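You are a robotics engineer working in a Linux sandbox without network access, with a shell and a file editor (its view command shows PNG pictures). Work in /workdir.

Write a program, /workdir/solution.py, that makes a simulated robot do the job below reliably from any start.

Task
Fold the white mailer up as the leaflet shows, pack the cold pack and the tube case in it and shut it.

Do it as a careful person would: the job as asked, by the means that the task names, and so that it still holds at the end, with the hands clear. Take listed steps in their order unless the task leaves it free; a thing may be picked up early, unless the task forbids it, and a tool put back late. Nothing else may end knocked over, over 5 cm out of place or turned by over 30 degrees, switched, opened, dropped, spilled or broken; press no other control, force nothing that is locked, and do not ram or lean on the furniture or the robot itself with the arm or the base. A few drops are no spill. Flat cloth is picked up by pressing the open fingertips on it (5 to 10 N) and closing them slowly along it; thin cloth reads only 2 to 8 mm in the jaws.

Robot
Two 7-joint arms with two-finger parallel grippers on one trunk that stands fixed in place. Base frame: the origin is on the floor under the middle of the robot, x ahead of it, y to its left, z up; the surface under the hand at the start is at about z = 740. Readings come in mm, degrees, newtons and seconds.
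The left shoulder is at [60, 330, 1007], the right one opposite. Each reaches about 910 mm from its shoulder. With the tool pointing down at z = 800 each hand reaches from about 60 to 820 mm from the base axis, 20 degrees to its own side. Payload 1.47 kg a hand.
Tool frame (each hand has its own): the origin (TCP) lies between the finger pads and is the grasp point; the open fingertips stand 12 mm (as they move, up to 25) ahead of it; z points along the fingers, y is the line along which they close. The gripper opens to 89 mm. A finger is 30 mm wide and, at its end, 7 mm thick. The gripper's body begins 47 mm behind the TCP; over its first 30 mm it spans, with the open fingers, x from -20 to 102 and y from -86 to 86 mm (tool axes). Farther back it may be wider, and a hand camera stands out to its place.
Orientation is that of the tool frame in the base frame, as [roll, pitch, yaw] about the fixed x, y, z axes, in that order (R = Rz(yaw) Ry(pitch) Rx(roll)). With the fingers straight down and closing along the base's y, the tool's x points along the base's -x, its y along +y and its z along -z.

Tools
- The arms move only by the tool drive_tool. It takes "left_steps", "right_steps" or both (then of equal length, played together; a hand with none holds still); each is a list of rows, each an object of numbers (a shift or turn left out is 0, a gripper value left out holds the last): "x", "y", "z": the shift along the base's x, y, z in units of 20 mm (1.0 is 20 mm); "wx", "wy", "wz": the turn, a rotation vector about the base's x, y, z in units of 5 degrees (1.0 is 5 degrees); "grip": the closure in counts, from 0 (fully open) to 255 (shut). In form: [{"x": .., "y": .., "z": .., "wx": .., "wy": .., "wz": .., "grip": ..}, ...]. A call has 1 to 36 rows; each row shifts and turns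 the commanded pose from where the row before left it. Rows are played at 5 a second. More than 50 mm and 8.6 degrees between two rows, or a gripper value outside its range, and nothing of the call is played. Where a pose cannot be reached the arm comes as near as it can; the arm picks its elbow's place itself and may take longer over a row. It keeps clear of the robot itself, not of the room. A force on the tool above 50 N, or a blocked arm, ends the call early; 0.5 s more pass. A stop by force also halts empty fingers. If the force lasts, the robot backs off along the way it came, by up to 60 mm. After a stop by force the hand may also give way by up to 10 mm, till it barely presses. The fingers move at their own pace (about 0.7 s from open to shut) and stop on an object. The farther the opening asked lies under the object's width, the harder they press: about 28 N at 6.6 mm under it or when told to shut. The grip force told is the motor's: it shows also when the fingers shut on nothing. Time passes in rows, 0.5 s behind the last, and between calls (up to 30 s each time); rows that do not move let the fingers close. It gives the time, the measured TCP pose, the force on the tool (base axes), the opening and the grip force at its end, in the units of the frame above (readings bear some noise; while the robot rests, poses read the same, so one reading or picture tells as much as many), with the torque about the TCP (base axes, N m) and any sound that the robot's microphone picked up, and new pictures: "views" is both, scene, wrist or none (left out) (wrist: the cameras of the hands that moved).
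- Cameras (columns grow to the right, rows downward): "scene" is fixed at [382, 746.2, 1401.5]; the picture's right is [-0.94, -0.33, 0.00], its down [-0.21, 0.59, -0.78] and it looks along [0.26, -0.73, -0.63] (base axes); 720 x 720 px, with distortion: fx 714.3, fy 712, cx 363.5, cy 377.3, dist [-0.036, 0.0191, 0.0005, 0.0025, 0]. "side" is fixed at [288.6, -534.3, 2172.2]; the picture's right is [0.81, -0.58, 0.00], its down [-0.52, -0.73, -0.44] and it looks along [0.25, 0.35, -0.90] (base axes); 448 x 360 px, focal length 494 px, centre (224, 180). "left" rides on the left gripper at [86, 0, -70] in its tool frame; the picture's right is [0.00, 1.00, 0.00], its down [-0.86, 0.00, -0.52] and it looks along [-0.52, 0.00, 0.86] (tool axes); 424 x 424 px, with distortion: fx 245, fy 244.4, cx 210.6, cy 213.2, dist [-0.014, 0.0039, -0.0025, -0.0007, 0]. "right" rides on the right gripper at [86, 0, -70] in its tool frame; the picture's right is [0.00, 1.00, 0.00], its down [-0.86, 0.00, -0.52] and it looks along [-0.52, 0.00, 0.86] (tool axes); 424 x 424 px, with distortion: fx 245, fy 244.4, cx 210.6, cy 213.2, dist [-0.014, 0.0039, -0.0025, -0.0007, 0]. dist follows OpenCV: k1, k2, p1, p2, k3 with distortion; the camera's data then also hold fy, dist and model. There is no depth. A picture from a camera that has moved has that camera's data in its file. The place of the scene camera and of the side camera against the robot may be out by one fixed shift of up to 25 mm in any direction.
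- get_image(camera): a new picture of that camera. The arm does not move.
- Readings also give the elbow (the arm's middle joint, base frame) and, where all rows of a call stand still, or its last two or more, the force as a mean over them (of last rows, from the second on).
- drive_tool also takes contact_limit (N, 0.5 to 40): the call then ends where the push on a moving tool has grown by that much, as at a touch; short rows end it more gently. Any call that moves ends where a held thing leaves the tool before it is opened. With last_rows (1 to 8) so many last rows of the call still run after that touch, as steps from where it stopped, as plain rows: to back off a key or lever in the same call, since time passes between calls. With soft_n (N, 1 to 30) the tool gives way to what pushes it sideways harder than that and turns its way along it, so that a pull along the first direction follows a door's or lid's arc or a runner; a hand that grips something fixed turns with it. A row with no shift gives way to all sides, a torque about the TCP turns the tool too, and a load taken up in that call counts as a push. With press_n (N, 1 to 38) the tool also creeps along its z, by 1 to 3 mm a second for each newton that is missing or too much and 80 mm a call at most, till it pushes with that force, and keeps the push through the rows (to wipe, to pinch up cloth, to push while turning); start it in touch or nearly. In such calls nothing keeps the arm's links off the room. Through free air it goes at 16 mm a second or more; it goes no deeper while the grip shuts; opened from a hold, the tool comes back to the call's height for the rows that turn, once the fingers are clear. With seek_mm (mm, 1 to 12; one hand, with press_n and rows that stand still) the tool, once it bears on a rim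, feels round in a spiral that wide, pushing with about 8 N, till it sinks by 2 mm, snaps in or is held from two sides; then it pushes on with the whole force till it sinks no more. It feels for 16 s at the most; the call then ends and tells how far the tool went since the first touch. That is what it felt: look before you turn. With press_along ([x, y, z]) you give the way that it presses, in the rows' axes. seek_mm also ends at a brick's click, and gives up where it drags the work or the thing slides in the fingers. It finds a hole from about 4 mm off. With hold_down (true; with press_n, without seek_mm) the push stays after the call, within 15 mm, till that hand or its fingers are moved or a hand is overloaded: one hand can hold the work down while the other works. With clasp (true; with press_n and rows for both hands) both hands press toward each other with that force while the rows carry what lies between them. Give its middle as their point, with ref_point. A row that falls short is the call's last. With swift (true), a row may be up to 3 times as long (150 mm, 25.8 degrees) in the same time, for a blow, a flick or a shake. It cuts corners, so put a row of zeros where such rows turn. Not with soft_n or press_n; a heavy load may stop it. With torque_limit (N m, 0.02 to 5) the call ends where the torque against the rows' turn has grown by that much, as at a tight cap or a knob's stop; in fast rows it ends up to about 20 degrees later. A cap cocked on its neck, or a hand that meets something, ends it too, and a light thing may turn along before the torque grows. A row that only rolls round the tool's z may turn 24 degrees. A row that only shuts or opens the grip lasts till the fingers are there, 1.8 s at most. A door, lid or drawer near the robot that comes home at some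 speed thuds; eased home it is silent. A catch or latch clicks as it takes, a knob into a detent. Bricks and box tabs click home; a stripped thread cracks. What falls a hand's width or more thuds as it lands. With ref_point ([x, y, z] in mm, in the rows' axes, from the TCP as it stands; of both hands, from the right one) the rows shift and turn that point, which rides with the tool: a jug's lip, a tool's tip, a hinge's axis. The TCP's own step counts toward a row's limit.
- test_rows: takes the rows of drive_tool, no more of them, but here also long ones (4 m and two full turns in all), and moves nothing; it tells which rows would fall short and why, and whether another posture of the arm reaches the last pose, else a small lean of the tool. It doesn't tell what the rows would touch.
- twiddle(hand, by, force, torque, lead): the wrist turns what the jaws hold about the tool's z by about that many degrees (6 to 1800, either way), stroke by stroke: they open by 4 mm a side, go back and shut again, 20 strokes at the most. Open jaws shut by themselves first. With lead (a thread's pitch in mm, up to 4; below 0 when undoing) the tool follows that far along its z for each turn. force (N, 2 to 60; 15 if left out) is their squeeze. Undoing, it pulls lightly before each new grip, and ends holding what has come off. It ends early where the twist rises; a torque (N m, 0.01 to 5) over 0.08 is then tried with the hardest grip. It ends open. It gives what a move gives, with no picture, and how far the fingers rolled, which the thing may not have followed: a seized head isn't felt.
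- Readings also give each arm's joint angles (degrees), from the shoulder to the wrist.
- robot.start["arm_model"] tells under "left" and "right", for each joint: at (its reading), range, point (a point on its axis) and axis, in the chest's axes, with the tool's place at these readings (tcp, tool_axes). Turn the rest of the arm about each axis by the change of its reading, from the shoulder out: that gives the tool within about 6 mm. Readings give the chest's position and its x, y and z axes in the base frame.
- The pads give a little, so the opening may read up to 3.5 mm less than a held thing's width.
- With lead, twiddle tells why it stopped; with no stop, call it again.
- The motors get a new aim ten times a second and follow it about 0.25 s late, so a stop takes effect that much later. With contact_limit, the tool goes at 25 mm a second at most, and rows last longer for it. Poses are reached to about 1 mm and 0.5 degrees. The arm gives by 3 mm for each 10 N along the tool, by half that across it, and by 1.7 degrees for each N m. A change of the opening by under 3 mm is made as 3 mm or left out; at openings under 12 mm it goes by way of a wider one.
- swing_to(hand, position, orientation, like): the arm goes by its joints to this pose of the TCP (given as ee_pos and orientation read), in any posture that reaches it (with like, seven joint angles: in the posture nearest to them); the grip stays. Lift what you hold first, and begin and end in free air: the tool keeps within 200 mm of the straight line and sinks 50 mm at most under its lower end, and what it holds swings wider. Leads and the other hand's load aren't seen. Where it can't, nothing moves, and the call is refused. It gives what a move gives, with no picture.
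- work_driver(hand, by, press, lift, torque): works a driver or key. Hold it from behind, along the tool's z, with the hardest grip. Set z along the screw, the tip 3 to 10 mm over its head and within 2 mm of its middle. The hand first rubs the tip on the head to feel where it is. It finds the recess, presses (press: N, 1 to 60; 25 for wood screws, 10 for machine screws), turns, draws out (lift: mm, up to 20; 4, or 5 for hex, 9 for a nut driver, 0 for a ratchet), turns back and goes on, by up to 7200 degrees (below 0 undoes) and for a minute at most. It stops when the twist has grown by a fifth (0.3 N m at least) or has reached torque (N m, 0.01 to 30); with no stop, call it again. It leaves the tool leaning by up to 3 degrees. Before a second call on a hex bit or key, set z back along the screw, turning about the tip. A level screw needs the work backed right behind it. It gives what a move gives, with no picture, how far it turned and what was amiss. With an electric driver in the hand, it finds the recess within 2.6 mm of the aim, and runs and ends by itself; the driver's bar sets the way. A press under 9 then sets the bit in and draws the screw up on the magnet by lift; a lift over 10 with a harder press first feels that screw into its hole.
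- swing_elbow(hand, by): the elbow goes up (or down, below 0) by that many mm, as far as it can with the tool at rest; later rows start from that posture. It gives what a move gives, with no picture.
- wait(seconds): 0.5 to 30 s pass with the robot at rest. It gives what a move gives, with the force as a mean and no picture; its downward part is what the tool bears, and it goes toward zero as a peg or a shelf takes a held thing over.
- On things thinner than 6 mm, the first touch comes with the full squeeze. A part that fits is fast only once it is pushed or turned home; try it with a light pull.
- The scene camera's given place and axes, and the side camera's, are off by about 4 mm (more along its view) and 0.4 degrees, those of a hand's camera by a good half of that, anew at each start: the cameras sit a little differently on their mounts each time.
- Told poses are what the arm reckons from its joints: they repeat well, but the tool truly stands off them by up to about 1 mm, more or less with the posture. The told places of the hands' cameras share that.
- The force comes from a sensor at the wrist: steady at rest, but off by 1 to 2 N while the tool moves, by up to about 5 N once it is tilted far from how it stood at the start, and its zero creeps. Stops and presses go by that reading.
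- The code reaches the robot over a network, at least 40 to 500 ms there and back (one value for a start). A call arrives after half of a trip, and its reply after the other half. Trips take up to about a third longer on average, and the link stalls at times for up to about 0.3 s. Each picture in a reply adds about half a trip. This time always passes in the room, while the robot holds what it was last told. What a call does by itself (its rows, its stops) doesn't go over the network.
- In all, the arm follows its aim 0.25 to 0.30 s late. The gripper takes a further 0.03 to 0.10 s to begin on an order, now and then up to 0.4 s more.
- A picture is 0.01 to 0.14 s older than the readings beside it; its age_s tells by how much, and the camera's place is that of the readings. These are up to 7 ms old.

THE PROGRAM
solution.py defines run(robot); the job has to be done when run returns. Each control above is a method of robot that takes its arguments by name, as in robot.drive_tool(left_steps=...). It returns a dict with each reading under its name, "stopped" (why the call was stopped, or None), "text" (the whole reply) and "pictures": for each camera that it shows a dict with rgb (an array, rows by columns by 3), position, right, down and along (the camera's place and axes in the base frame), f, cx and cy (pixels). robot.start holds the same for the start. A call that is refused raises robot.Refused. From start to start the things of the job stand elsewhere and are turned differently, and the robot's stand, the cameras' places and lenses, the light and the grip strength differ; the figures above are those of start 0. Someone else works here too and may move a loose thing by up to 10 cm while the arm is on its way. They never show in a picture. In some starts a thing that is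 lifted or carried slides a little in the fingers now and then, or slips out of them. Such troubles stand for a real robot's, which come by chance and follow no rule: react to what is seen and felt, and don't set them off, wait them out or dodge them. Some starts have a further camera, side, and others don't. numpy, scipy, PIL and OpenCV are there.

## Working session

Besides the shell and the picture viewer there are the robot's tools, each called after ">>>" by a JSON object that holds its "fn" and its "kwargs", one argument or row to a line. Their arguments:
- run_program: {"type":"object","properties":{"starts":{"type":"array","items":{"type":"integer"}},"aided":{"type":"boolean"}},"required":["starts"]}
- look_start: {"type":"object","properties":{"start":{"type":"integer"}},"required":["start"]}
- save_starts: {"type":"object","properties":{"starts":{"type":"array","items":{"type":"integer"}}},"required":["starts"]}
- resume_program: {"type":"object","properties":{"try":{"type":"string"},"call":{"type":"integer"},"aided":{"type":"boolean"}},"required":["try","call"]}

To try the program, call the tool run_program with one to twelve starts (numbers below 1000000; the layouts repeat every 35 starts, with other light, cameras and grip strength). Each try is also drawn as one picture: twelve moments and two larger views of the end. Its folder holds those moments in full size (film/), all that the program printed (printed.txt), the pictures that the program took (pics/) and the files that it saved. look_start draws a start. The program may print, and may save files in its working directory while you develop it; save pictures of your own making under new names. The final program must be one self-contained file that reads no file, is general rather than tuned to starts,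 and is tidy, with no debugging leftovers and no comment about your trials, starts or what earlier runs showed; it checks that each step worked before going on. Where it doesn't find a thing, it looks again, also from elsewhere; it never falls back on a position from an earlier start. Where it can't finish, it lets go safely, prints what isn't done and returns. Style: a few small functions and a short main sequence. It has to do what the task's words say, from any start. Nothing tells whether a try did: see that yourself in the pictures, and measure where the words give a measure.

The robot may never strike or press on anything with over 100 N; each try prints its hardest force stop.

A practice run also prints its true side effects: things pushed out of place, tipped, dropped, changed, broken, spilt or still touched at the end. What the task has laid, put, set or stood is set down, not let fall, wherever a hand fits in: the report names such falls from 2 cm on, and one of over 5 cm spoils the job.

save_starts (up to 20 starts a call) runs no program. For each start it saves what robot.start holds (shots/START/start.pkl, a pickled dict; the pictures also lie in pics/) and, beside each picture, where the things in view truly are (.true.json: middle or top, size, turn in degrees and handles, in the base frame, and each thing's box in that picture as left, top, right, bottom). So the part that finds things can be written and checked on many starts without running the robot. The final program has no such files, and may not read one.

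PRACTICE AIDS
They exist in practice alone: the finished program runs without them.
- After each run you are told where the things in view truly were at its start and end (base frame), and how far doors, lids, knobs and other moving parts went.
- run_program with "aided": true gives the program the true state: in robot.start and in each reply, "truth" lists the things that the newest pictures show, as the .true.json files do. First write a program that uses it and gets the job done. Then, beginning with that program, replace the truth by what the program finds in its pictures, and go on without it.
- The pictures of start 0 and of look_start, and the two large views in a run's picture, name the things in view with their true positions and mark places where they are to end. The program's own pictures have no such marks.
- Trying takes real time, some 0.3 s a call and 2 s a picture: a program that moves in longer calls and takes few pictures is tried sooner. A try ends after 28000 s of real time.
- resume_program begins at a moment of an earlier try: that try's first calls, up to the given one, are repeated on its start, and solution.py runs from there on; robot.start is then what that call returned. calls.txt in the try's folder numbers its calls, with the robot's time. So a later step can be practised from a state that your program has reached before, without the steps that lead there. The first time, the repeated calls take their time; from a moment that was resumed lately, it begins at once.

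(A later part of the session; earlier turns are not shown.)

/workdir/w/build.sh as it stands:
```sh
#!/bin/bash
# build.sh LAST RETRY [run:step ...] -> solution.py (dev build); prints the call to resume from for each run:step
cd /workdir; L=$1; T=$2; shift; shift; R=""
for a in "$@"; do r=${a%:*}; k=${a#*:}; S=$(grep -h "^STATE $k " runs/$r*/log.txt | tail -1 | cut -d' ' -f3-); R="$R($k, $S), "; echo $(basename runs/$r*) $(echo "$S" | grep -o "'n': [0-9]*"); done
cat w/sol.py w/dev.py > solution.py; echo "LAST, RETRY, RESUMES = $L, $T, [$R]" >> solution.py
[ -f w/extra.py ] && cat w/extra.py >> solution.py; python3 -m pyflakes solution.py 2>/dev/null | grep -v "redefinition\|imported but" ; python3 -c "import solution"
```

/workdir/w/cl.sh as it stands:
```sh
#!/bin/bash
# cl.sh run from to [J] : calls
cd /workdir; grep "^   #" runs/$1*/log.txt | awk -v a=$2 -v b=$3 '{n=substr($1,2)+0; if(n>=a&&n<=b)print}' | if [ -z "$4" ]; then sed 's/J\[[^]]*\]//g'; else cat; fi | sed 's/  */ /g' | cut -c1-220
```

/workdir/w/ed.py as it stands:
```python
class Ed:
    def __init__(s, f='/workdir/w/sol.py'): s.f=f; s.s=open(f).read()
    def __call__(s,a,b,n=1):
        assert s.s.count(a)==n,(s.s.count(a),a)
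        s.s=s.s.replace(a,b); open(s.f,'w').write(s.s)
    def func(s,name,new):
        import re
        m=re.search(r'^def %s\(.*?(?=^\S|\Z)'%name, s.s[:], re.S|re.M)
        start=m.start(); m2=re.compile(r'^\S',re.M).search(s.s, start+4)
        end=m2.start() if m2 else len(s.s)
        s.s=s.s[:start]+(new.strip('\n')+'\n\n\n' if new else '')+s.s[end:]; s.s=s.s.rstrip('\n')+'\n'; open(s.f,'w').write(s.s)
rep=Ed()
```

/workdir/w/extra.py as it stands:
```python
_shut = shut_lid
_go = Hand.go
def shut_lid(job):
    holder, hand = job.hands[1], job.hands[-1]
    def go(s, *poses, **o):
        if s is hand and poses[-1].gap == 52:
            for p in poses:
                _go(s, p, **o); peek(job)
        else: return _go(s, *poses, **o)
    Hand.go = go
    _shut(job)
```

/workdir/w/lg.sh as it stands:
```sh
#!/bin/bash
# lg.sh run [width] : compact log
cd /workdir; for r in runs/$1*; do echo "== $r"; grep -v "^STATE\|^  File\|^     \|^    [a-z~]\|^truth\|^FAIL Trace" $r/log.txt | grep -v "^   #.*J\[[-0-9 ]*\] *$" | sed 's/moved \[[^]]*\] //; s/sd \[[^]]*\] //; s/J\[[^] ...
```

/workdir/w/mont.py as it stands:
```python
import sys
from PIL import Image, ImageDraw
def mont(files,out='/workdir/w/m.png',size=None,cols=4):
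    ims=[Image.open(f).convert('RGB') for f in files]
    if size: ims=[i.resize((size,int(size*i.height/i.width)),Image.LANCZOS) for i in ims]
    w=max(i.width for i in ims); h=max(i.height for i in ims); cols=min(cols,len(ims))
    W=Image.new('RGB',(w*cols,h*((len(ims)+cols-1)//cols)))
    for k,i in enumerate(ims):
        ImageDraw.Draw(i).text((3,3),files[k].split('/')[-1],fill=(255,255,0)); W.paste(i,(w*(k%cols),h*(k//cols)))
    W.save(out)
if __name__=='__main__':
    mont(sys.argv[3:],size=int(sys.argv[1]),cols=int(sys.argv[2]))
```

>>> {"fn": "resume_program", "kwargs": {
  "try": "061_start4",
  "call": 332,
  "aided": true
}}

```text
start 4: the program ran to its end; ended at 797 s after 35 calls; force stops 0; side effects: none; picture: runs/063_start4/film.png
truly, at the start (base frame, mm): white mailer middle [406.0, -47.0, 741.0], turned -76.0 degrees; cold pack middle [601.0, 326.0, 748.0], turned 172.0 degrees; white mailer inside top [410.0, -46.0, 743.0], turned -76.0 degrees; tube case middle [483.0, -349.0, 751.0], turned -6.0 degrees; white mailer right inner wall middle [454.0, -235.0, 741.0], turned to 0.0 degrees (shut 90.0, open 0.0); white mailer right wall top middle [446.0, -201.0, 741.0], turned to 0.0 degrees (shut 90.0, open 0.0); white mailer right front ear middle [353.0, -178.0, 741.0], turned to -0.0 degrees (shut 90.0, open 0.0); white mailer right outer wall middle [437.0, -168.0, 741.0], turned to -0.0 degrees (shut 90.0, open 0.0); white mailer left outer wall middle [375.0, 74.0, 741.0], turned to -0.0 degrees (shut 90.0, open 0.0); white mailer left wall top middle [366.0, 108.0, 741.0], turned to 0.0 degrees (shut 90.0, open 0.0); white mailer left inner wall middle [357.0, 141.0, 741.0], turned to 0.0 degrees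 (shut 90.0, open 0.0); white mailer left back ear middle [459.0, 85.0, 741.0], turned to 0.0 degrees (shut 90.0, open 0.0); white mailer left front ear middle [296.0, 42.0, 741.0], turned to -0.0 degrees (shut 90.0, open 0.0); white mailer right back ear middle [516.0, -136.0, 741.0], turned to 0.0 degrees (shut 90.0, open 0.0); white mailer front wall middle [323.0, -68.0, 741.0], turned to 0.0 degrees (shut 90.0, open 0.0); white mailer back wall middle [489.0, -25.0, 741.0], turned to -0.0 degrees (shut 90.0, open 0.0)
truly, at the end (base frame, mm): white mailer middle [473.0, -1.0, 741.0], turned 90.0 degrees; cold pack middle [479.0, -3.0, 751.0], turned -88.0 degrees; white mailer inside top [469.0, -1.0, 743.0], turned 90.0 degrees; tube case middle [476.0, -1.0, 771.0], turned -89.0 degrees; white mailer right wall top middle [472.0, 89.0, 805.0], turned to 80.1 degrees (shut 90.0, open 0.0); white mailer left wall top middle [473.0, -91.0, 805.0], turned to 81.0 degrees (shut 90.0, open 0.0); white mailer right outer wall middle [472.0, 92.0, 773.0], turned to 89.6 degrees (shut 90.0, open 0.0); white mailer left outer wall middle [473.0, -95.0, 773.0], turned to 89.6 degrees (shut 90.0, open 0.0); white mailer left lid wing middle [472.0, -83.0, 779.0], turned to 89.4 degrees (shut 90.0, open 0.0); white mailer right lid wing middle [471.0, 78.0, 779.0], turned to 95.8 degrees (shut 90.0, open 0.0); white mailer right inner wall middle [472.0, 85.0, 775.0], turned to 99.1 degrees (shut 90.0, open 0.0); white mailer left inner wall middle [473.0, -88.0, 775.0], turned to 98.2 degrees (shut 90.0, open 0.0); white mailer lid middle [472.0, -1.0, 802.0], turned to 91.4 degrees (shut 90.0, open 0.0); white mailer back wall middle [419.0, -1.0, 773.0], turned to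 91.1 degrees (shut 90.0, open 0.0); white mailer tuck flap middle [524.0, -1.0, 772.0], turned to 88.2 degrees (shut 90.0, open 0.0); white mailer front wall middle [527.0, -1.0, 773.0], turned to 89.2 degrees (shut 90.0, open 0.0)
truly, parts that move: white mailer right inner wall turns from 90 (shut) to 0 (open) degrees: 0 at the start, 0 to 99.3 on the way, 99.1 at the end; white mailer right wall top turns from 90 (shut) to 0 (open) degrees: 0 at the start, 0 to 80.1 on the way, 80.1 at the end; white mailer right front ear turns from 90 (shut) to 0 (open) degrees: -0 at the start, -0 to 90 on the way, 89.5 at the end; white mailer right outer wall turns from 90 (shut) to 0 (open) degrees: -0 at the start, -0 to 90.4 on the way, 89.6 at the end; white mailer left outer wall turns from 90 (shut) to 0 (open) degrees: -0 at the start, -0 to 89.6 on the way, 89.6 at the end; white mailer left wall top turns from 90 (shut) to 0 (open) degrees: 0 at the start, 0 to 81 on the way, 81 at the end; white mailer left inner wall turns from 90 (shut) to 0 (open) degrees: 0 at the start, 0 to 98.3 on the way, 98.2 at the end; white mailer left back ear turns from 90 (shut) to 0 (open) degrees: 0 at the start, 0 to 0 on the way, 0 at the end
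done; calls 367
```

```bash
cd /workdir; grep -v "^STATE" runs/063_start4/log.txt | sed 's/moved \[[^]]*\] //; s/sd \[[^]]*\] //; s/J\[[^]]*\]//g; s/  */ /g; s/ [LR][FB]E=[0-9]*//g; s/ [LR][OI]W=[0-9]*//g; s/ [LR]WT=[0-9]*//g; s/peek .*BW/BW/' | sed -n '8,50p' | cut -c1-140 | paste - - | cut -c1-200
```

```text
 #340 drive t773 r [476 -10 886] F[1.7 0.8 2.4] w43.6 g1 	 #341 drive t775 r [484 -10 875] F[1.9 0.7 5.2] w44.8 g2 
 #342 drive t776 r [484 -10 869] F[3. 0.7 6.6] w45.5 g5 	 BW=91 FW=90 LLW=89 LID=48 RLW=96 FLAP=114
 #344 drive t778 r [485 -10 862] F[2.2 0. 6.1] w46.4 g6 	 BW=91 FW=90 LLW=89 LID=53 RLW=96 FLAP=119
 #346 drive t779 r [487 -10 856] F[ 1. -0.8 5.9] w46.8 g6 	 BW=91 FW=90 LLW=89 LID=58 RLW=96 FLAP=121
 #348 drive t781 r [490 -10 854] F[ 1.2 -0.7 7.1] w46.8 g8 	 BW=91 FW=90 LLW=89 LID=61 RLW=96 FLAP=119
 #350 drive t782 r [496 -10 845] F[0. 0.1 3.4] w52.4 g0 	 BW=91 FW=90 LLW=89 LID=70 RLW=96 FLAP=104
 #352 drive t784 r [507 -11 841] F[-1.5 0.6 1. ] w52.0 g1 	 peek [472.0, -1.0, 741.0] 90.0 FW=90 LLW=89 LID=76 RLW=96 FLAP=101
 #354 drive t786 r [520 -10 837] F[-1.1 0.3 1.1] w52.0 g1 	 peek [472.0, -1.0, 741.0] 90.0 FW=90 LLW=89 LID=81 RLW=96 FLAP=97
 #356 drive t787 r [531 -10 832] F[-1.2 0. 1.1] w52.0 g0 	 peek [472.0, -1.0, 741.0] 90.0 FW=89 LLW=89 LID=86 RLW=96 FLAP=94
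 #358 drive t789 r [535 -11 828] F[-0.3 -1. 1.3] w52.0 g1 	 peek [473.0, -1.0, 741.0] 90.0 FW=89 LLW=89 LID=89 RLW=96 FLAP=91
 #360 drive t791 r [535 -10 824] F[ 0.8 -0.4 3. ] w52.0 g0 	 peek [473.0, -1.0, 741.0] 90.0 FW=89 LLW=89 LID=91 RLW=96 FLAP=88
 #362 drive t792 r [535 -11 882] F[ 0.1 -0.1 -0.4] w51.7 g0 	 #363 drive t794 l [472 109 861] F[-0.4 0.4 -0.3] w40.0 g0 stopped in row 3 (left hand): the held thing left the tool; the commanded pose i
 #364 drive t794 l [471 109 887] F[-0.6 0. 0.2] w40.0 g0 	 #365 drive t797 l [441 203 964] F[-0.3 0.1 0. ] w0.0 g23 r [ 441 -205 964] F[ 0.8 0. -0.2] w0.0 g23 
 fit #367 ok [474.1 -0.5 90.5] err [1.1 0.5 0.5] n 248/274 [248, 0, 0, 185, 0] sh 0.000 FW=91/89 BW=90/91 LID=87/91 FLAP=90/88 LW=94/96 RW=9	
```

```bash
cd /workdir/w; rm extra.py; python3 - <<'E'
from ed import rep
rep("(56, 54, 44), (62, 54, 44), (66, 54, 44)","(56, 55, 44), (62, 55, 44), (66, 55, 44)")
E
cd ..; w/build.sh 20 True
```

```text
(no output)
```

>>> {"fn": "run_program", "kwargs": {
  "starts": [22,6,24,13,9],
  "aided": true
}}

```text
start 22: the program ran to its end; ended at 897 s after 409 calls; force stops 1, the hardest at 53 N; side effects: none; picture: runs/064_start22/film.png
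truly, at the start (base frame, mm): white mailer middle [523.0, 208.0, 741.0], turned 130.0 degrees; cold pack middle [442.0, 457.0, 748.0], turned 105.0 degrees; white mailer inside top [520.0, 205.0, 743.0], turned 130.0 degrees; tube case middle [444.0, -191.0, 751.0], turned 165.0 degrees; white mailer right inner wall middle [398.0, 357.0, 741.0], turned to 0.0 degrees (shut 90.0, open 0.0); white mailer right front ear middle [514.0, 349.0, 741.0], turned to -0.0 degrees (shut 90.0, open 0.0); white mailer right wall top middle [420.0, 331.0, 741.0], turned to 0.0 degrees (shut 90.0, open 0.0); white mailer left lid wing middle [460.0, 18.0, 741.0], turned to 0.0 degrees (shut 90.0, open 0.0); white mailer tuck flap middle [331.0, 48.0, 741.0], turned to -0.0 degrees (shut 90.0, open 0.0); white mailer right outer wall middle [442.0, 304.0, 741.0], turned to -0.0 degrees (shut 90.0, open 0.0); white mailer lid middle [393.0, 99.0, 741.0], turned to -0.0 degrees (shut 90.0, open 0.0); white mailer left back ear middle [531.0, 67.0, 741.0], turned to 0.0 degrees (shut 90.0, open 0.0); white mailer right back ear middle [385.0, 241.0, 741.0], turned to 0.0 degrees (shut 90.0, open 0.0); white mailer back wall middle [457.0, 153.0, 741.0], turned to -0.0 degrees (shut 90.0, open 0.0); white mailer front wall middle [588.0, 263.0, 741.0], turned to 0.0 degrees (shut 90.0, open 0.0); white mailer right lid wing middle [325.0, 180.0, 741.0], turned to 0.0 degrees (shut 90.0, open 0.0)
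truly, at the end (base frame, mm): white mailer middle [506.0, -14.0, 741.0], turned 110.0 degrees; cold pack middle [513.0, -3.0, 751.0], turned 111.0 degrees; white mailer inside top [503.0, -15.0, 743.0], turned 110.0 degrees; tube case middle [533.0, -4.0, 771.0], turned 110.0 degrees; white mailer left lid wing middle [490.0, -105.0, 862.0], turned to 95.6 degrees (shut 90.0, open 0.0); white mailer right lid wing middle [427.0, 57.0, 861.0], turned to 58.4 degrees (shut 90.0, open 0.0); white mailer tuck flap middle [454.0, -33.0, 909.0], turned to 97.9 degrees (shut 90.0, open 0.0); white mailer right wall top middle [475.0, 71.0, 805.0], turned to 81.4 degrees (shut 90.0, open 0.0); white mailer left wall top middle [538.0, -98.0, 805.0], turned to 80.6 degrees (shut 90.0, open 0.0); white mailer lid middle [442.0, -37.0, 855.0], turned to -17.4 degrees (shut 90.0, open 0.0); white mailer left back ear middle [509.0, -109.0, 771.0], turned to 89.5 degrees (shut 90.0, open 0.0); white mailer right front ear middle [504.0, 81.0, 772.0], turned to 89.5 degrees (shut 90.0, open 0.0); white mailer right outer wall middle [474.0, 74.0, 773.0], turned to 89.6 degrees (shut 90.0, open 0.0); white mailer left outer wall middle [539.0, -101.0, 773.0], turned to 89.6 degrees (shut 90.0, open 0.0); white mailer right inner wall middle [477.0, 67.0, 775.0], turned to 97.9 degrees (shut 90.0, open 0.0); white mailer left inner wall middle [536.0, -95.0, 775.0], turned to 98.7 degrees (shut 90.0, open 0.0)
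truly, parts that move: white mailer right inner wall turns from 90 (shut) to 0 (open) degrees: 0 at the start, 0 to 111.1 on the way, 97.9 at the end; white mailer right front ear turns from 90 (shut) to 0 (open) degrees: -0 at the start, -8 to 163 on the way, 89.5 at the end; white mailer right wall top turns from 90 (shut) to 0 (open) degrees: 0 at the start, 0 to 99 on the way, 81.4 at the end; white mailer left lid wing turns from 90 (shut) to 0 (open) degrees: 0 at the start, 0 to 172 on the way, 95.6 at the end; white mailer tuck flap turns from 90 (shut) to 0 (open) degrees: -0 at the start, -0 to 168.9 on the way, 97.9 at the end; white mailer right outer wall turns from 90 (shut) to 0 (open) degrees: -0 at the start, -0 to 90.4 on the way, 89.6 at the end; white mailer lid turns from 90 (shut) to 0 (open) degrees: -0 at the start, -34.1 to 5.7 on the way, -17.4 at the end; white mailer left back ear turns from 90 (shut) to 0 (open) degrees: 0 at the start, -28.3 to 164.7 on the way, 89.5 at the end
shut_lid: stopped in row 20 (right hand): the force on the tool passed its limit at 53 N (the readings are from after the stop); the commanded pose is now the measured one
shut_lid: the mailer does not look as it should
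shut_lid: the lid stands at -15 degrees
done; calls 409

start 6: the program ran to its end; ended at 669 s after 297 calls; force stops 0; side effects: none; picture: runs/064_start6/film.png
truly, at the start (base frame, mm): white mailer middle [684.0, -31.0, 741.0], turned 70.0 degrees; cold pack middle [783.0, 398.0, 748.0], turned -28.0 degrees; white mailer inside top [680.0, -30.0, 743.0], turned 70.0 degrees; tube case middle [761.0, -389.0, 751.0], turned -24.0 degrees
truly, at the end (base frame, mm): white mailer middle [577.0, 3.0, 741.0], turned 90.0 degrees; cold pack middle [582.0, 8.0, 751.0], turned 90.0 degrees; white mailer inside top [573.0, 3.0, 743.0], turned 90.0 degrees; tube case middle [580.0, 3.0, 771.0], turned -90.0 degrees; white mailer left wall top middle [577.0, -87.0, 805.0], turned to 80.0 degrees (shut 90.0, open 0.0); white mailer right wall top middle [577.0, 94.0, 805.0], turned to 80.2 degrees (shut 90.0, open 0.0); white mailer left outer wall middle [577.0, -90.0, 773.0], turned to 89.6 degrees (shut 90.0, open 0.0); white mailer right outer wall middle [577.0, 97.0, 773.0], turned to 89.6 degrees (shut 90.0, open 0.0); white mailer left lid wing middle [576.0, -79.0, 779.0], turned to 89.2 degrees (shut 90.0, open 0.0); white mailer left back ear middle [548.0, -87.0, 771.0], turned to 89.5 degrees (shut 90.0, open 0.0); white mailer right back ear middle [547.0, 93.0, 771.0], turned to 89.5 degrees (shut 90.0, open 0.0); white mailer left inner wall middle [577.0, -83.0, 775.0], turned to 99.2 degrees (shut 90.0, open 0.0); white mailer right lid wing middle [575.0, 83.0, 779.0], turned to 96.1 degrees (shut 90.0, open 0.0); white mailer right inner wall middle [577.0, 90.0, 775.0], turned to 99.0 degrees (shut 90.0, open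 0.0); white mailer left front ear middle [608.0, -87.0, 772.0], turned to 89.5 degrees (shut 90.0, open 0.0); white mailer right front ear middle [607.0, 94.0, 772.0], turned to 89.5 degrees (shut 90.0, open 0.0)
truly, parts that move: white mailer left inner wall turns from 90 (shut) to 0 (open) degrees: 0 at the start, 0 to 109.9 on the way, 99.2 at the end; white mailer left wall top turns from 90 (shut) to 0 (open) degrees: 0 at the start, 0 to 99.1 on the way, 80 at the end; white mailer left outer wall turns from 90 (shut) to 0 (open) degrees: -0 at the start, -0.3 to 90.2 on the way, 89.6 at the end; white mailer left back ear turns from 90 (shut) to 0 (open) degrees: 0 at the start, -25.5 to 167.5 on the way, 89.5 at the end; white mailer left front ear turns from 90 (shut) to 0 (open) degrees: -0 at the start, -5.3 to 160.6 on the way, 89.5 at the end; white mailer left lid wing turns from 90 (shut) to 0 (open) degrees: 0 at the start, -7.7 to 172 on the way, 89.2 at the end; white mailer right lid wing turns from 90 (shut) to 0 (open) degrees: 0 at the start, 0 to 172 on the way, 96.1 at the end; white mailer right back ear turns from 90 (shut) to 0 (open) degrees: 0 at the start, -25.5 to 166.3 on the way, 89.5 at the end
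done; calls 297

start 24: the program ran to its end; ended at 700 s after 296 calls; force stops 0; side effects: none; picture: runs/064_start24/film.png
truly, at the start (base frame, mm): white mailer middle [636.0, 158.0, 741.0], turned 29.0 degrees; cold pack middle [725.0, 523.0, 748.0], turned -80.0 degrees; white mailer inside top [634.0, 162.0, 743.0], turned 29.0 degrees; tube case middle [652.0, -31.0, 751.0], turned 180.0 degrees; white mailer left inner wall middle [466.0, 65.0, 741.0], turned to 0.0 degrees (shut 90.0, open 0.0); white mailer left front ear middle [577.0, 30.0, 741.0], turned to -0.0 degrees (shut 90.0, open 0.0); white mailer left wall top middle [496.0, 81.0, 741.0], turned to -0.0 degrees (shut 90.0, open 0.0); white mailer left outer wall middle [527.0, 98.0, 741.0], turned to -0.0 degrees (shut 90.0, open 0.0); white mailer left back ear middle [496.0, 177.0, 741.0], turned to 0.0 degrees (shut 90.0, open 0.0); white mailer front wall middle [677.0, 84.0, 741.0], turned to 0.0 degrees (shut 90.0, open 0.0); white mailer back wall middle [595.0, 233.0, 741.0], turned to -0.0 degrees (shut 90.0, open 0.0); white mailer left lid wing middle [462.0, 256.0, 741.0], turned to 0.0 degrees (shut 90.0, open 0.0)
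truly, at the end (base frame, mm): white mailer middle [516.0, -1.0, 741.0], turned 89.0 degrees; cold pack middle [725.0, 523.0, 748.0], turned -80.0 degrees; white mailer inside top [512.0, -1.0, 743.0], turned 89.0 degrees; tube case middle [732.0, -208.0, 751.0], turned 179.0 degrees; white mailer tuck flap middle [484.0, -1.0, 922.0], turned to 62.8 degrees (shut 90.0, open 0.0); white mailer left lid wing middle [458.0, -105.0, 857.0], turned to -1.3 degrees (shut 90.0, open 0.0); white mailer lid middle [460.0, 0.0, 857.0], turned to -0.8 degrees (shut 90.0, open 0.0); white mailer right lid wing middle [463.0, 105.0, 857.0], turned to 1.0 degrees (shut 90.0, open 0.0); white mailer left wall top middle [515.0, -91.0, 805.0], turned to 80.0 degrees (shut 90.0, open 0.0); white mailer right wall top middle [518.0, 89.0, 805.0], turned to 80.0 degrees (shut 90.0, open 0.0); white mailer left back ear middle [484.0, -91.0, 772.0], turned to 89.5 degrees (shut 90.0, open 0.0); white mailer left outer wall middle [515.0, -95.0, 773.0], turned to 89.6 degrees (shut 90.0, open 0.0); white mailer left inner wall middle [515.0, -88.0, 775.0], turned to 99.3 degrees (shut 90.0, open 0.0); white mailer left front ear middle [545.0, -92.0, 772.0], turned to 89.5 degrees (shut 90.0, open 0.0); white mailer front wall middle [570.0, -2.0, 773.0], turned to 90.3 degrees (shut 90.0, open 0.0); white mailer right front ear middle [548.0, 88.0, 772.0], turned to 89.5 degrees (shut 90.0, open 0.0)
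truly, parts that move: white mailer left inner wall turns from 90 (shut) to 0 (open) degrees: 0 at the start, 0 to 110.6 on the way, 99.3 at the end; white mailer left front ear turns from 90 (shut) to 0 (open) degrees: -0 at the start, -5.6 to 160 on the way, 89.5 at the end; white mailer left wall top turns from 90 (shut) to 0 (open) degrees: -0 at the start, -0 to 99 on the way, 80 at the end; white mailer left outer wall turns from 90 (shut) to 0 (open) degrees: -0 at the start, -0.4 to 90.4 on the way, 89.6 at the end; white mailer left back ear turns from 90 (shut) to 0 (open) degrees: 0 at the start, -25.8 to 169.2 on the way, 89.5 at the end; white mailer front wall turns from 90 (shut) to 0 (open) degrees: 0 at the start, 0 to 137.6 on the way, 90.3 at the end; white mailer back wall turns from 90 (shut) to 0 (open) degrees: -0 at the start, -0.1 to 145.6 on the way, 89.5 at the end; white mailer left lid wing turns from 90 (shut) to 0 (open) degrees: 0 at the start, -8.7 to 0.4 on the way, -1.3 at the end
fold_flap: the mailer does not look as it should
fold_flap: the flap is not in the jaws
fold_flap: the flap is not in the jaws
fold_flap: the flap is not in the jaws
FAIL ['STEP 11 fold_flap call 197 t 511.1'] Trouble('fold flap') | if RETRY: attempt(job, *step)

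start 13: the program ran to its end; ended at 772 s after 332 calls; force stops 0; side effects: none; picture: runs/064_start13/film.png
truly, at the start (base frame, mm): white mailer middle [672.0, 162.0, 741.0], turned 73.0 degrees; cold pack middle [608.0, 381.0, 748.0], turned -117.0 degrees; white mailer inside top [668.0, 163.0, 743.0], turned 73.0 degrees; tube case middle [581.0, -244.0, 751.0], turned 96.0 degrees; white mailer left inner wall middle [614.0, -23.0, 741.0], turned to 0.0 degrees (shut 90.0, open 0.0); white mailer left wall top middle [625.0, 9.0, 741.0], turned to 0.0 degrees (shut 90.0, open 0.0); white mailer left back ear middle [558.0, 78.0, 741.0], turned to 0.0 degrees (shut 90.0, open 0.0); white mailer left lid wing middle [479.0, 112.0, 741.0], turned to 0.0 degrees (shut 90.0, open 0.0); white mailer left outer wall middle [635.0, 43.0, 741.0], turned to -0.0 degrees (shut 90.0, open 0.0); white mailer left front ear middle [719.0, 29.0, 741.0], turned to -0.0 degrees (shut 90.0, open 0.0)
truly, at the end (base frame, mm): white mailer middle [526.0, -3.0, 741.0], turned 90.0 degrees; cold pack middle [627.0, 478.0, 748.0], turned -120.0 degrees; white mailer inside top [522.0, -3.0, 743.0], turned 90.0 degrees; tube case middle [668.0, -324.0, 751.0], turned 96.0 degrees; white mailer tuck flap middle [471.0, -3.0, 937.0], turned to 0.7 degrees (shut 90.0, open 0.0); white mailer lid middle [471.0, -3.0, 857.0], turned to 0.3 degrees (shut 90.0, open 0.0); white mailer left lid wing middle [471.0, -108.0, 857.0], turned to 0.3 degrees (shut 90.0, open 0.0); white mailer right lid wing middle [471.0, 102.0, 857.0], turned to 1.0 degrees (shut 90.0, open 0.0); white mailer right wall top middle [526.0, 87.0, 805.0], turned to 80.1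 degrees (shut 90.0, open 0.0); white mailer front wall middle [580.0, -3.0, 773.0], turned to 90.2 degrees (shut 90.0, open 0.0); white mailer left wall top middle [526.0, -93.0, 805.0], turned to 81.2 degrees (shut 90.0, open 0.0); white mailer right front ear middle [556.0, 87.0, 772.0], turned to 89.5 degrees (shut 90.0, open 0.0); white mailer right inner wall middle [526.0, 84.0, 775.0], turned to 99.1 degrees (shut 90.0, open 0.0); white mailer right outer wall middle [526.0, 91.0, 773.0], turned to 89.6 degrees (shut 90.0, open 0.0); white mailer right back ear middle [495.0, 87.0, 772.0], turned to 89.5 degrees (shut 90.0, open 0.0); white mailer back wall middle [472.0, -3.0, 773.0], turned to 89.5 degrees (shut 90.0, open 0.0)
truly, parts that move: white mailer left inner wall turns from 90 (shut) to 0 (open) degrees: 0 at the start, 0 to 107.8 on the way, 98.1 at the end; white mailer left wall top turns from 90 (shut) to 0 (open) degrees: 0 at the start, 0 to 99.1 on the way, 81.2 at the end; white mailer left back ear turns from 90 (shut) to 0 (open) degrees: 0 at the start, -27.9 to 170.9 on the way, 89.5 at the end; white mailer left lid wing turns from 90 (shut) to 0 (open) degrees: 0 at the start, 0 to 0.5 on the way, 0.3 at the end; white mailer left outer wall turns from 90 (shut) to 0 (open) degrees: -0 at the start, -0.5 to 90.3 on the way, 89.6 at the end; white mailer left front ear turns from 90 (shut) to 0 (open) degrees: -0 at the start, -5.8 to 159.7 on the way, 89.5 at the end; white mailer right lid wing turns from 90 (shut) to 0 (open) degrees: 0 at the start, 0 to 10 on the way, 1 at the end; white mailer right back ear turns from 90 (shut) to 0 (open) degrees: 0 at the start, -27.9 to 169.5 on the way, 89.5 at the end
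set_aside: stopped in row 4 (left hand): the held thing left the tool; the commanded pose is now the measured one
roll_side_wall: the mailer does not look as it should
roll_side_wall: the mailer does not look as it should
roll_side_wall: the mailer does not look as it should
roll_side_wall: the mailer does not look as it should
FAIL ['STEP 10 roll_side_wall call 232 t 587.5'] Trouble('roll side wall') | if RETRY: attempt(job, *step)

start 9: the program ran to its end; ended at 1011 s after 477 calls; force stops 0; side effects: none; picture: runs/064_start9/film.png
truly, at the start (base frame, mm): white mailer middle [547.0, 40.0, 741.0], turned -167.0 degrees; cold pack middle [568.0, 473.0, 748.0], turned 62.0 degrees; white mailer inside top [548.0, 36.0, 743.0], turned -167.0 degrees; tube case middle [490.0, -265.0, 751.0], turned -57.0 degrees; white mailer right lid wing middle [481.0, -149.0, 741.0], turned to 0.0 degrees (shut 90.0, open 0.0); white mailer right back ear middle [454.0, -67.0, 741.0], turned to 0.0 degrees (shut 90.0, open 0.0); white mailer front wall middle [528.0, 123.0, 741.0], turned to 0.0 degrees (shut 90.0, open 0.0); white mailer right front ear middle [417.0, 97.0, 741.0], turned to -0.0 degrees (shut 90.0, open 0.0); white mailer lid middle [584.0, -126.0, 741.0], turned to -0.0 degrees (shut 90.0, open 0.0); white mailer tuck flap middle [602.0, -204.0, 741.0], turned to -0.0 degrees (shut 90.0, open 0.0); white mailer right wall top middle [391.0, 5.0, 741.0], turned to 0.0 degrees (shut 90.0, open 0.0); white mailer right outer wall middle [425.0, 12.0, 741.0], turned to -0.0 degrees (shut 90.0, open 0.0); white mailer right inner wall middle [357.0, -3.0, 741.0], turned to 0.0 degrees (shut 90.0, open 0.0); white mailer back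 wall middle [566.0, -44.0, 741.0], turned to -0.0 degrees (shut 90.0, open 0.0); white mailer left front ear middle [639.0, 147.0, 741.0], turned to -0.0 degrees (shut 90.0, open 0.0); white mailer left lid wing middle [687.0, -103.0, 741.0], turned to 0.0 degrees (shut 90.0, open 0.0)
truly, at the end (base frame, mm): white mailer middle [387.0, 50.0, 742.0], turned 180.0 degrees; cold pack middle [568.0, 473.0, 748.0], turned 62.0 degrees; white mailer inside top [387.0, 46.0, 743.0], turned 180.0 degrees; tube case middle [613.0, -337.0, 751.0], turned -57.0 degrees; white mailer right front ear middle [274.0, 134.0, 742.0], turned to 0.0 degrees (shut 90.0, open 0.0); white mailer front wall middle [387.0, 135.0, 741.0], turned to 0.0 degrees (shut 90.0, open 0.0); white mailer right lid wing middle [282.0, -120.0, 742.0], turned to 0.1 degrees (shut 90.0, open 0.0); white mailer right back ear middle [273.0, -34.0, 742.0], turned to 0.2 degrees (shut 90.0, open 0.0); white mailer back wall middle [387.0, -36.0, 742.0], turned to -0.0 degrees (shut 90.0, open 0.0); white mailer lid middle [387.0, -120.0, 742.0], turned to 0.0 degrees (shut 90.0, open 0.0); white mailer right outer wall middle [262.0, 50.0, 741.0], turned to -1.4 degrees (shut 90.0, open 0.0); white mailer tuck flap middle [387.0, -200.0, 742.0], turned to -0.0 degrees (shut 90.0, open 0.0); white mailer right wall top middle [227.0, 50.0, 740.0], turned to -0.3 degrees (shut 90.0, open 0.0); white mailer left front ear middle [501.0, 133.0, 742.0], turned to 0.0 degrees (shut 90.0, open 0.0); white mailer left lid wing middle [492.0, -120.0, 742.0], turned to 0.2 degrees (shut 90.0, open 0.0); white mailer right inner wall middle [193.0, 50.0, 739.0], turned to -0.1 degrees (shut 90.0, open 0.0)
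truly, parts that move: white mailer right lid wing turns from 90 (shut) to 0 (open) degrees: 0 at the start, 0 to 0.2 on the way, 0.1 at the end; white mailer right back ear turns from 90 (shut) to 0 (open) degrees: 0 at the start, 0 to 0.2 on the way, 0.2 at the end; white mailer front wall turns from 90 (shut) to 0 (open) degrees: 0 at the start, 0 to 0 on the way, 0 at the end; white mailer right front ear turns from 90 (shut) to 0 (open) degrees: -0 at the start, -0 to 0.1 on the way, 0 at the end; white mailer lid turns from 90 (shut) to 0 (open) degrees: -0 at the start, -0 to 0.1 on the way, 0 at the end; white mailer tuck flap turns from 90 (shut) to 0 (open) degrees: -0 at the start, -0 to -0 on the way, -0 at the end; white mailer right wall top turns from 90 (shut) to 0 (open) degrees: 0 at the start, -0.3 to 0 on the way, -0.3 at the end; white mailer right outer wall turns from 90 (shut) to 0 (open) degrees: -0 at the start, -1.7 to -0 on the way, -1.4 at the end
raise_back_wall: the blank does not come to lie at the edge
raise_back_wall: the blank does not come to lie at the edge
raise_back_wall: the blank does not come to lie at the edge
raise_back_wall: the blank does not come to lie at the edge
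FAIL ['STEP 2 raise_back_wall call 22 t 37.8'] Trouble('raise back wall') | if RETRY: attempt(job, *step)
```

```bash
cd /workdir; w/lg.sh 064_start9 130 | sed -n '11,22p'; w/cl.sh 064_start9 60 68 | cut -c1-140; echo; w/lg.sh 064_start24 150 | awk '/STEP 11/{f=1} f' | head -8; w/lg.sh 064_start13 150 | awk '/STEP 10/{f=1} f' | head -10;  w/lg.sh 064_start22 160 | awk '/STEP 14/{f=1} f' | grep -v "None" | head -30
```

```text
 #18 drive t32 r [ 613 -337 772] F[ 0.1 0.1 -0.2] w48.0 g27 stopped in row 5 (right hand): the force on the tool changed by as muc
 item tube case [ 612.2 -336.7 123. ] ([613.0, -337.0, 751.0], -57.0, 0)
STEP 2 raise_back_wall call 22 t 37.8
 fit #27 ok [ 546.6 40.1 -167.3] err [-0.4 0.1 -0.3] n 372/383 sh 0.001 
 fit #34 ok [ 496.7 46.2 -178.9] err [-0.3 0.2 0.1] n 368/386 sh 0.001 
 fit #41 ok [ 440.3 50.4 -180.1] err [ 0.3 0.4 -0.1] n 348/383 sh 0.001 
 fit #48 ok [ 387.5 52.6 -180. ] err [ 0.5 -0.4 -0. ] n 292/363 sh 0.001 
 fit #55 ok [ 387. 52.7 -180.1] err [-1. -0.3 -0.1] n 289/357 sh 0.001 
 fit #62 ok [ 387. 52.6 -180.2] err [ 0. -0.4 -0.2] n 285/358 sh 0.001 
 fit #69 ok [ 387.1 52.6 -180.2] err [-0.9 -0.4 -0.2] n 287/364 sh 0.001 
 fit #76 ok [ 386.9 52.5 -180.2] err [-1.1 0.5 -0.2] n 288/364 sh 0.001 
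 fit #83 ok [ 386.8 52.3 -180.2] err [-1.2 -0.7 -0.2] n 277/364 sh 0.001 
 #60 drive t125 l [299 260 965] F[-0.1 -0.6 -0.5] w0.0 g23 r [ 300 -149 964] F[-0.2 0. -0.1] w0.0 g21 
 #63 drive t130 l [407 133 768] F[ 0.5 -0.5 -0.1] w0.0 g23 r [415 -65 768] F[-0.1 0. 0. ] w0.0 g21 
 #64 drive t131 l [408 133 767] F[-1.6 1.5 5.7] w0.0 g22 r [414 -66 767] F[-2.1 -1.5 6.5] w0.0 g20 
 #65 drive t136 l [334 136 767] F[ 2.6 -0.2 3.7] w0.0 g23 r [331 -61 767] F[ 2.6 -0.2 4.1] w0.0 g20 
 #66 drive t137 l [331 136 835] F[ 0. -0.2 -0.2] w0.0 g22 r [327 -62 834] F[ 0. -0.1 -0.1] w0.0 g21 
 #67 drive t140 l [299 260 964] F[-0.3 -0.3 -0.3] w0.0 g23 r [ 299 -148 964] F[ 0. -0.2 -0.2] w0.0 g21 

STEP 11 fold_flap call 197 t 511.1
 fit #205 BAD [516.2 0.4 89.7] err [-0.8 -0.6 -0.3] n 85/142 [0, 0, 0, 0, 0] sh 0.032 FW=90/90 BW=89/89 FLAP=58 LOW=53/90 LWT=46/80 LIW=55/99 ROW=54/9
 fit #205 BAD [684.6 223.8 133.7] err [167.6 222.8 43.7] n 4/68 [0, 0, 0, 0, 0] sh 0.253 FW=90/90 BW=89/89 FLAP=55 LOW=54/90 LWT=46/80 LIW=55/99 ROW=5
TROUBLE Trouble('the mailer does not look as it should')
 fit #217 ok [516.4 2.6 90.8] err [-0.6 1.6 0.8] n 204/233 [204, 204, 202, 177, 177] sh 0.002 FW=90 BW=89 FLAP=55/63 LOW=66/90 LWT=46/80 LIW=55/99 ROW
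 fit #220 ok [514.9 1. 89.9] err [-2.1 0. -0.1] n 187/254 sh 0.013 FW=90 BW=89 FLAP=55/63 LOW=53/90 LWT=46/80 LIW=57/99 ROW=54/90 RWT=44/80 RIW=55/99
 fit #223 ok [515.2 1.3 90. ] err [-1.8 0.3 -0. ] n 199/253 sh 0.014 FW=90 BW=89 FLAP=55/63 LOW=53/90 LWT=47/80 LIW=57/99 ROW=53/90 RWT=44/80 RIW=55/9
 fit #230 ok [514.6 0.5 89.9] err [-1.4 0.5 -0.1] n 84/121 sh 0.009 FW=90/90 BW=89/89 FLAP=55 LOW=53/90 LWT=46/80 LIW=55/99 ROW=54/90 RWT=46/80 RIW=55
STEP 10 roll_side_wall call 232 t 587.5
 #242 drive t614 r [527 -89 787] F[-12.6 -9.4 31.8] w9.6 g28 heard: click, click
 fit #247 BAD [519.3 -0.1 91.1] err [-1.7 -1.1 1.1] n 26/55 [0, 0, 0, 0, 0] sh 0.003 FW=90/91 BW=89/89
 fit #247 BAD [668.6 276.3 69.2] err [147.6 275.3 -20.8] n 26/64 [0, 0, 0, 0, 0] sh 0.006 FW=90/91 BW=89/89
TROUBLE Trouble('the mailer does not look as it should')
 fit #259 ok [520. 1.3 89.9] err [-1. 0.3 -0.1] n 134/178 [134, 135, 134, 0, 0] sh 0.000 FW=90 BW=90
 fit #262 ok [520.4 1.4 89.9] err [-0.6 0.4 -0.1] n 126/200 sh 0.002 FW=91 BW=90
 fit #265 ok [520.4 1.3 89.8] err [-0.6 0.3 -0.2] n 123/203 sh 0.002 FW=91 BW=90
 fit #272 BAD [520.7 -1.2 90.7] err [-1.3 -0.2 0.7] n 26/57 sh 0.003 FW=90/90 BW=89/89
 fit #272 BAD [967.9 66.9 96.7] err [445.9 67.9 6.7] n 8/15 sh 0.000 FW=90/90 BW=89/89
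STEP 14 pack call 258 t 633.4
 fit #264 ok [473.5 -3.7 88.2] err [ 1.5 -0.7 -0.8] n 279/322 sh 0.005 FW=90 BW=89 LID=-30 FLAP=52/52 LW=94/72 RW=93/96 ROW=54/90 RWT=46/80 RIW=57/99
 item cold pack [435.9 494.8 90. ] ([458.0, 510.0, 748.0], 104.0, 0)
 item cold pack [461.6 505.6 104. ] ([458.0, 510.0, 748.0], 104.0, 0)
 item cold pack [462. 505.9 104.4] ([458.0, 510.0, 748.0], 104.0, 0)
 in hand [-2.2 1. -3. ] est [462.6 503.7 760.1] ([461.0, 510.0, 765.0], 104.0, 0)
 fit #280 ok [472.5 -3.5 89. ] err [ 0.5 -0.5 -0. ] n 151/174 sh 0.008 FW=90/90 BW=89/89 LID=-30/-30 FLAP=52/52 LW=94/72 RW=94/96 ROW=54/90 RWT=45/80 RIW=56/99
 in hand [-2.6 1.8 -3.8] est [584.2 82.5 763.7] ([584.0, 89.0, 770.0], 88.0, 3)
 fit #288 ok [471.8 -5.8 86.7] err [ 1.8 -0.8 -0.3] n 283/326 sh 0.004 FW=90/89 BW=89/88 LID=-31/-30 FLAP=52/52 LW=94/72 RW=93/96 ROW=54/90 RWT=45/80 RIW=55/99
 item cold pack [478.9 -3.5 87.6] ([476.0, 3.0, 751.0], 88.0, 0)
STEP 15 pack call 291 t 685.5
 fit #294 ok [471.7 -5.6 86.5] err [ 1.7 -0.6 -0.5] n 278/325 sh 0.004 FW=90/89 BW=89 LID=-30/-30 FLAP=52/52 LW=94/72 RW=93/96 ROW=53/90 RWT=44/80 RIW=54/99
 item tube case [ 612.6 -302.9 146.6] ([611.0, -324.0, 751.0], 164.0, 0)
 item tube case [ 612.5 -322.9 164.3] ([611.0, -324.0, 751.0], 164.0, 0)
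 item tube case [ 612.4 -322.4 164. ] ([611.0, -324.0, 751.0], 164.0, 0)
 in hand [-0.7 -2. -1. ] est [ 611.7 -322.2 764.2] ([612.0, -322.0, 767.0], 164.0, 0)
 fit #310 ok [472.5 -5. 86.9] err [ 2.5 0. -0.1] n 122/148 sh 0.001 FW=90/89 BW=89/89 LID=-30/-30 FLAP=55/52 LW=93/72 RW=94/96 ROW=54/90 RWT=45/80 RIW=55/99
 in hand [-0.7 -4.5 -0.7] est [ 574. -101.9 769.4] ([575.0, -102.0, 771.0], 87.0, 1)
 fit #318 ok [471.9 -5.7 86.6] err [ 1.9 -0.7 -0.4] n 278/328 sh 0.004 FW=90/89 BW=89/89 LID=-30/-30 FLAP=52/52 LW=94/72 RW=93/96 ROW=54/90 RWT=45/80 RIW=55/99
 item tube case [475.8 -3.8 87.5] ([476.0, -5.0, 771.0], 87.0, 0)
STEP 16 shut_lid call 321 t 731.5
 fit #324 ok [471.6 -6. 86.7] err [ 1.6 -1. -0.3] n 212/256 sh 0.019 FW=90/89 BW=89 LID=-30/-30 FLAP=55/52 LW=94/72 RW=94/96 ROW=53/90 RWT=50/80 RIW=61/99
 #331 drive t757 r [505 -10 869] F[-2.9 -3.1 6.1] w53.1 g2 stopped in row 20 (right hand): the force on the tool passed its limit at 53 N (the readings are from
TROUBLE Trouble('stopped in row 20 (right hand): the force on the tool passed its limit at 53 N (the readings are from after the stop); the commanded pose is no
 fit #343 ok [516.1 3.4 98.4] err [1.1 1.4 0.4] n 218/257 [0, 0, 0, 218, 216] sh 0.001 FW=90 BW=89 LID=-15 FLAP=64/96 LW=94/39 RW=94/96 ROW=64/90 RWT=44/80 RIW=
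 fit #346 ok [516.5 1.3 97.4] err [ 1.5 -0.7 -0.6] n 253/312 sh 0.012 FW=90 BW=89 LID=-15/-16 FLAP=65/96 LW=94/39 RW=94/96 ROW=55/90 RWT=49/80 RIW=59/99
 fit #349 BAD [515.6 0.9 97.9] err [ 0.6 -1.1 -0.1] n 206/299 sh 0.076 FW=90 BW=89 LID=0/-16 FLAP=68/96 LW=94/39 RW=94/96 ROW=56/90 RWT=51/80 RIW=61
 fit #349 BAD [515.6 0.9 97.9] err [ 0.6 -1.1 -0.1] n 205/302 sh 0.078 FW=90 BW=89 LID=1/-16 FLAP=67/96 LW=94/39 RW=94/96 ROW=56/90 RWT=51/80 RIW=61
TROUBLE Trouble('the mailer does not look as it should')
 fit #361 ok [516.3 3.4 98.2] err [1.3 1.4 0.2] n 216/257 sh 0.002 FW=90 BW=89 LID=-15 FLAP=64/96 LW=94/39 RW=94/96 ROW=64/90 RWT=45/80 RIW=55/99
```

```bash
cd /workdir; cat w/vf.py; w/lg.sh 064_start22 170 | awk '/STEP 8/{f=1} /STEP 14/{f=0} f' | sed 's/ R[OI]W=[0-9/]*//g; s/ RWT=[0-9/]*//'| cut -c1-140; w/lg.sh 064_start22 170 | tail -4;  w/lg.sh 064_start24 170 | awk '/STEP 8/{f=1} /STEP 11/{f=0} f' | grep "\] \[" 
```

```text
"""vf.py fit.pkl [size] -> w/m.png : refit and overlay"""
import sys, pickle, importlib.util, numpy as np, cv2
sys.path.insert(0, '/workdir/w')
import sol as S
def load(f):
    d = pickle.load(open(f, 'rb')); pics = [S.Picture(c, data, e) for c, data, e in d['pics']]
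    return d, pics
def refit(d, pics):
    folds = d['folds']
    model = lambda v: S.slabs(S.Frame(*v[:3]), dict(zip(folds, v[3:])))
    a, sp = zip(*folds.values()); k = d['slack']
    v, doubt, n = S.fit(model, (*d['box'], *a), (k, k, k / 2, *sp), pics)
    return v, doubt, n, model
def draw(d, pics, solids, k=1.5, mask=False):
    out = []
    for (c, data, e), p in zip(d['pics'], pics):
        im = np.array(data['rgb'])[..., ::-1].copy()
        if mask: im = np.repeat((np.nan_to_num(p.ground,nan=0.5) * 255).astype(np.uint8)[..., None], 3, 2)
        im = cv2.resize(im, None, fx=k, fy=k, interpolation=cv2.INTER_CUBIC)
        for s in solids:
            h = cv2.convexHull(np.clip((p.project(s) + .5) * k - .5, -4000, 4000).astype(np.float32))
            cv2.polylines(im, [np.round(h * 16).astype(np.int32)], True, (0, 0, 255), 1, cv2.LINE_AA, 4)
        for q in p.match(solids, 3)[4]: cv2.circle(im, tuple(np.round((q + .5) * k - .5).astype(int).tolist()), 1, (255, 0, 0), -1)
        out.append(im)
    return np.hstack(out)
if __name__ == '__main__':
    rows = []
    for f in [a for a in sys.argv[1:] if a.endswith('pkl')]:
        d, pics = load(f); v, doubt, n, model = refit(d, pics)
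        print(np.round(v[:3], 1), np.round(doubt[:3], 1), n, S.bare_share(pics, model(v)), {k: round(a) for k, a in zip(d['folds'], v[3:]) if abs(a) > 3})
        rows.append(draw(d, pics[-2:], model(v)) if len(pics) <= 2 else draw(d, pics, model(v), 0.75))
        if 'mask' in sys.argv: rows.append(draw(d, pics, model(v), mask=True))
    w = max(r.shape[1] for r in rows)
    cv2.imwrite('/workdir/w/m.png', np.vstack([np.pad(r, ((0, 0), (0, w - r.shape[1]), (0, 0))) for r in rows]))
STEP 8 roll_side_wall call 167 t 416.9
 fit #173 ok [466.3 -1.7 89.7] err [ 0.3 -0.7 -0.3] n 91/114 sh 0.000 FW=90/90 BW=90/88
 #182 drive t466 r [472 -91 788] F[-10.6 -8.5 33.8] w9.6 g27 heard: click, click
 fit #187 ok [464.9 -2.4 89.9] err [-1.1 -1.4 0.9] n 95/116 [80, 78, 95, 0, 0] sh 0.012 FW=90/90 BW=89/88
STEP 9 raise_side_wall call 187 t 475.8
 fit #193 ok [467.2 -2.4 89. ] err [ 2.2 -1.4 0. ] n 214/255 sh 0.005 FW=90 BW=89
 fit #200 ok [470.7 -2. 88.8] err [ 1.7 -1. -0.2] n 107/121 sh 0.000 FW=90/90 BW=89/88
 fit #208 ok [471.1 -1.6 88.9] err [ 2.1 -1.6 -0.1] n 98/121 [98, 98, 97, 96, 96] sh 0.000 FW=90/90 BW=89/88 LOW=21
STEP 10 roll_side_wall call 208 t 515.4
 #212 drive t530 l [478 82 786] F[ 0.7 -0.3 1. ] w25.5 g3 stopped in row 5 (left hand): the held thing left the tool; the commanded pose is 
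 #219 drive t541 l [480 89 784] F[-11.5 11.7 34.7] w9.6 g25 heard: click, click
 fit #224 ok [471.5 -1.9 88.6] err [ 1.5 -0.9 -0.4] n 84/92 [84, 81, 94, 0, 0] sh 0.000 FW=90/90 BW=90/89
STEP 11 fold_flap call 224 t 550.1
 fit #232 ok [471.1 -1.1 88.6] err [ 2.1 -1.1 -0.4] n 82/123 [82, 81, 78, 79, 79] sh 0.011 FW=90/90 BW=89/89 FLAP=58
STEP 12 fold_wing call 232 t 573.4
 fit #238 ok [471.7 -3.2 89.2] err [ 1.7 -1.2 0.2] n 75/116 [75, 75, 75, 75, 75] sh 0.010 FW=90/90 BW=89/89 FLAP=52 LW=94
STEP 13 fold_wing call 238 t 592.6
 fit #244 ok [471.3 -2.7 88.9] err [ 1.3 -0.7 -0.1] n 199/243 sh 0.007 FW=90 BW=89 FLAP=55/54 LW=94/72
 fit #251 ok [471.1 -3.4 89.2] err [-0.9 -0.4 0.2] n 85/125 sh 0.009 FW=90/90 BW=89/89 FLAP=55 LW=94/72
 fit #258 ok [471.4 -3.6 88.8] err [-0.6 -1.6 -0.2] n 103/139 [103, 103, 100, 101, 0] sh 0.021 FW=90/90 BW=89/89 LID=-29 FLAP=55 LW=94/72 RW
 fit #394 ok [511.1 -7.3 104.1] err [ 2.1 -1.3 -0.9] n 245/301 sh 0.018 FW=90 BW=90 LID=-15/-17 FLAP=67/98 LW=94/50 RW=94/96 ROW=56/90 RWT=51/80 RIW=60/99
 fit #397 ok [510.4 -7.7 104.4] err [ 1.4 -1.7 -0.6] n 209/281 sh 0.025 FW=90 BW=89 LID=-15/-17 FLAP=97/98 LW=94/50 RW=93/96 ROW=58/90 RWT=52/80 RIW=62
 #405 drive t893 l [483 97 853] F[-1.5 0.4 0.4] w39.9 g0 stopped in row 3 (left hand): the held thing left the tool; the commanded pose is now the measured one
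 fit #409 ok [507.6 -14.5 109.9] err [ 1.6 -0.5 -0.1] n 256/315 [256, 269, 0, 259, 258] sh 0.027 FW=90 BW=89 LID=89/-17 FLAP=90/98 LW=94/58 RW=94/96 ROW=58/90 RWT=51/81 R
```

```bash
cd /workdir; ls runs/064_start9/film | head -20; python3 w/mont.py 450 2 runs/064_start9/film/$(ls runs/064_start9/film | sed -n 3p) runs/064_start9/film/$(ls runs/064_start9/film | sed -n 6p) $(ls runs/064_start9/pics/*left.png | sed -n 12p) $(ls runs/064_start9/pics/*right.png | sed -n 12p)
```

```text
00_0s.png
01_41s.png
02_82s.png
03_116s.png
04_176s.png
05_254s.png
06_358s.png
07_499s.png
08_692s.png
09_812s.png
10_949s.png
11_1011s.png
```

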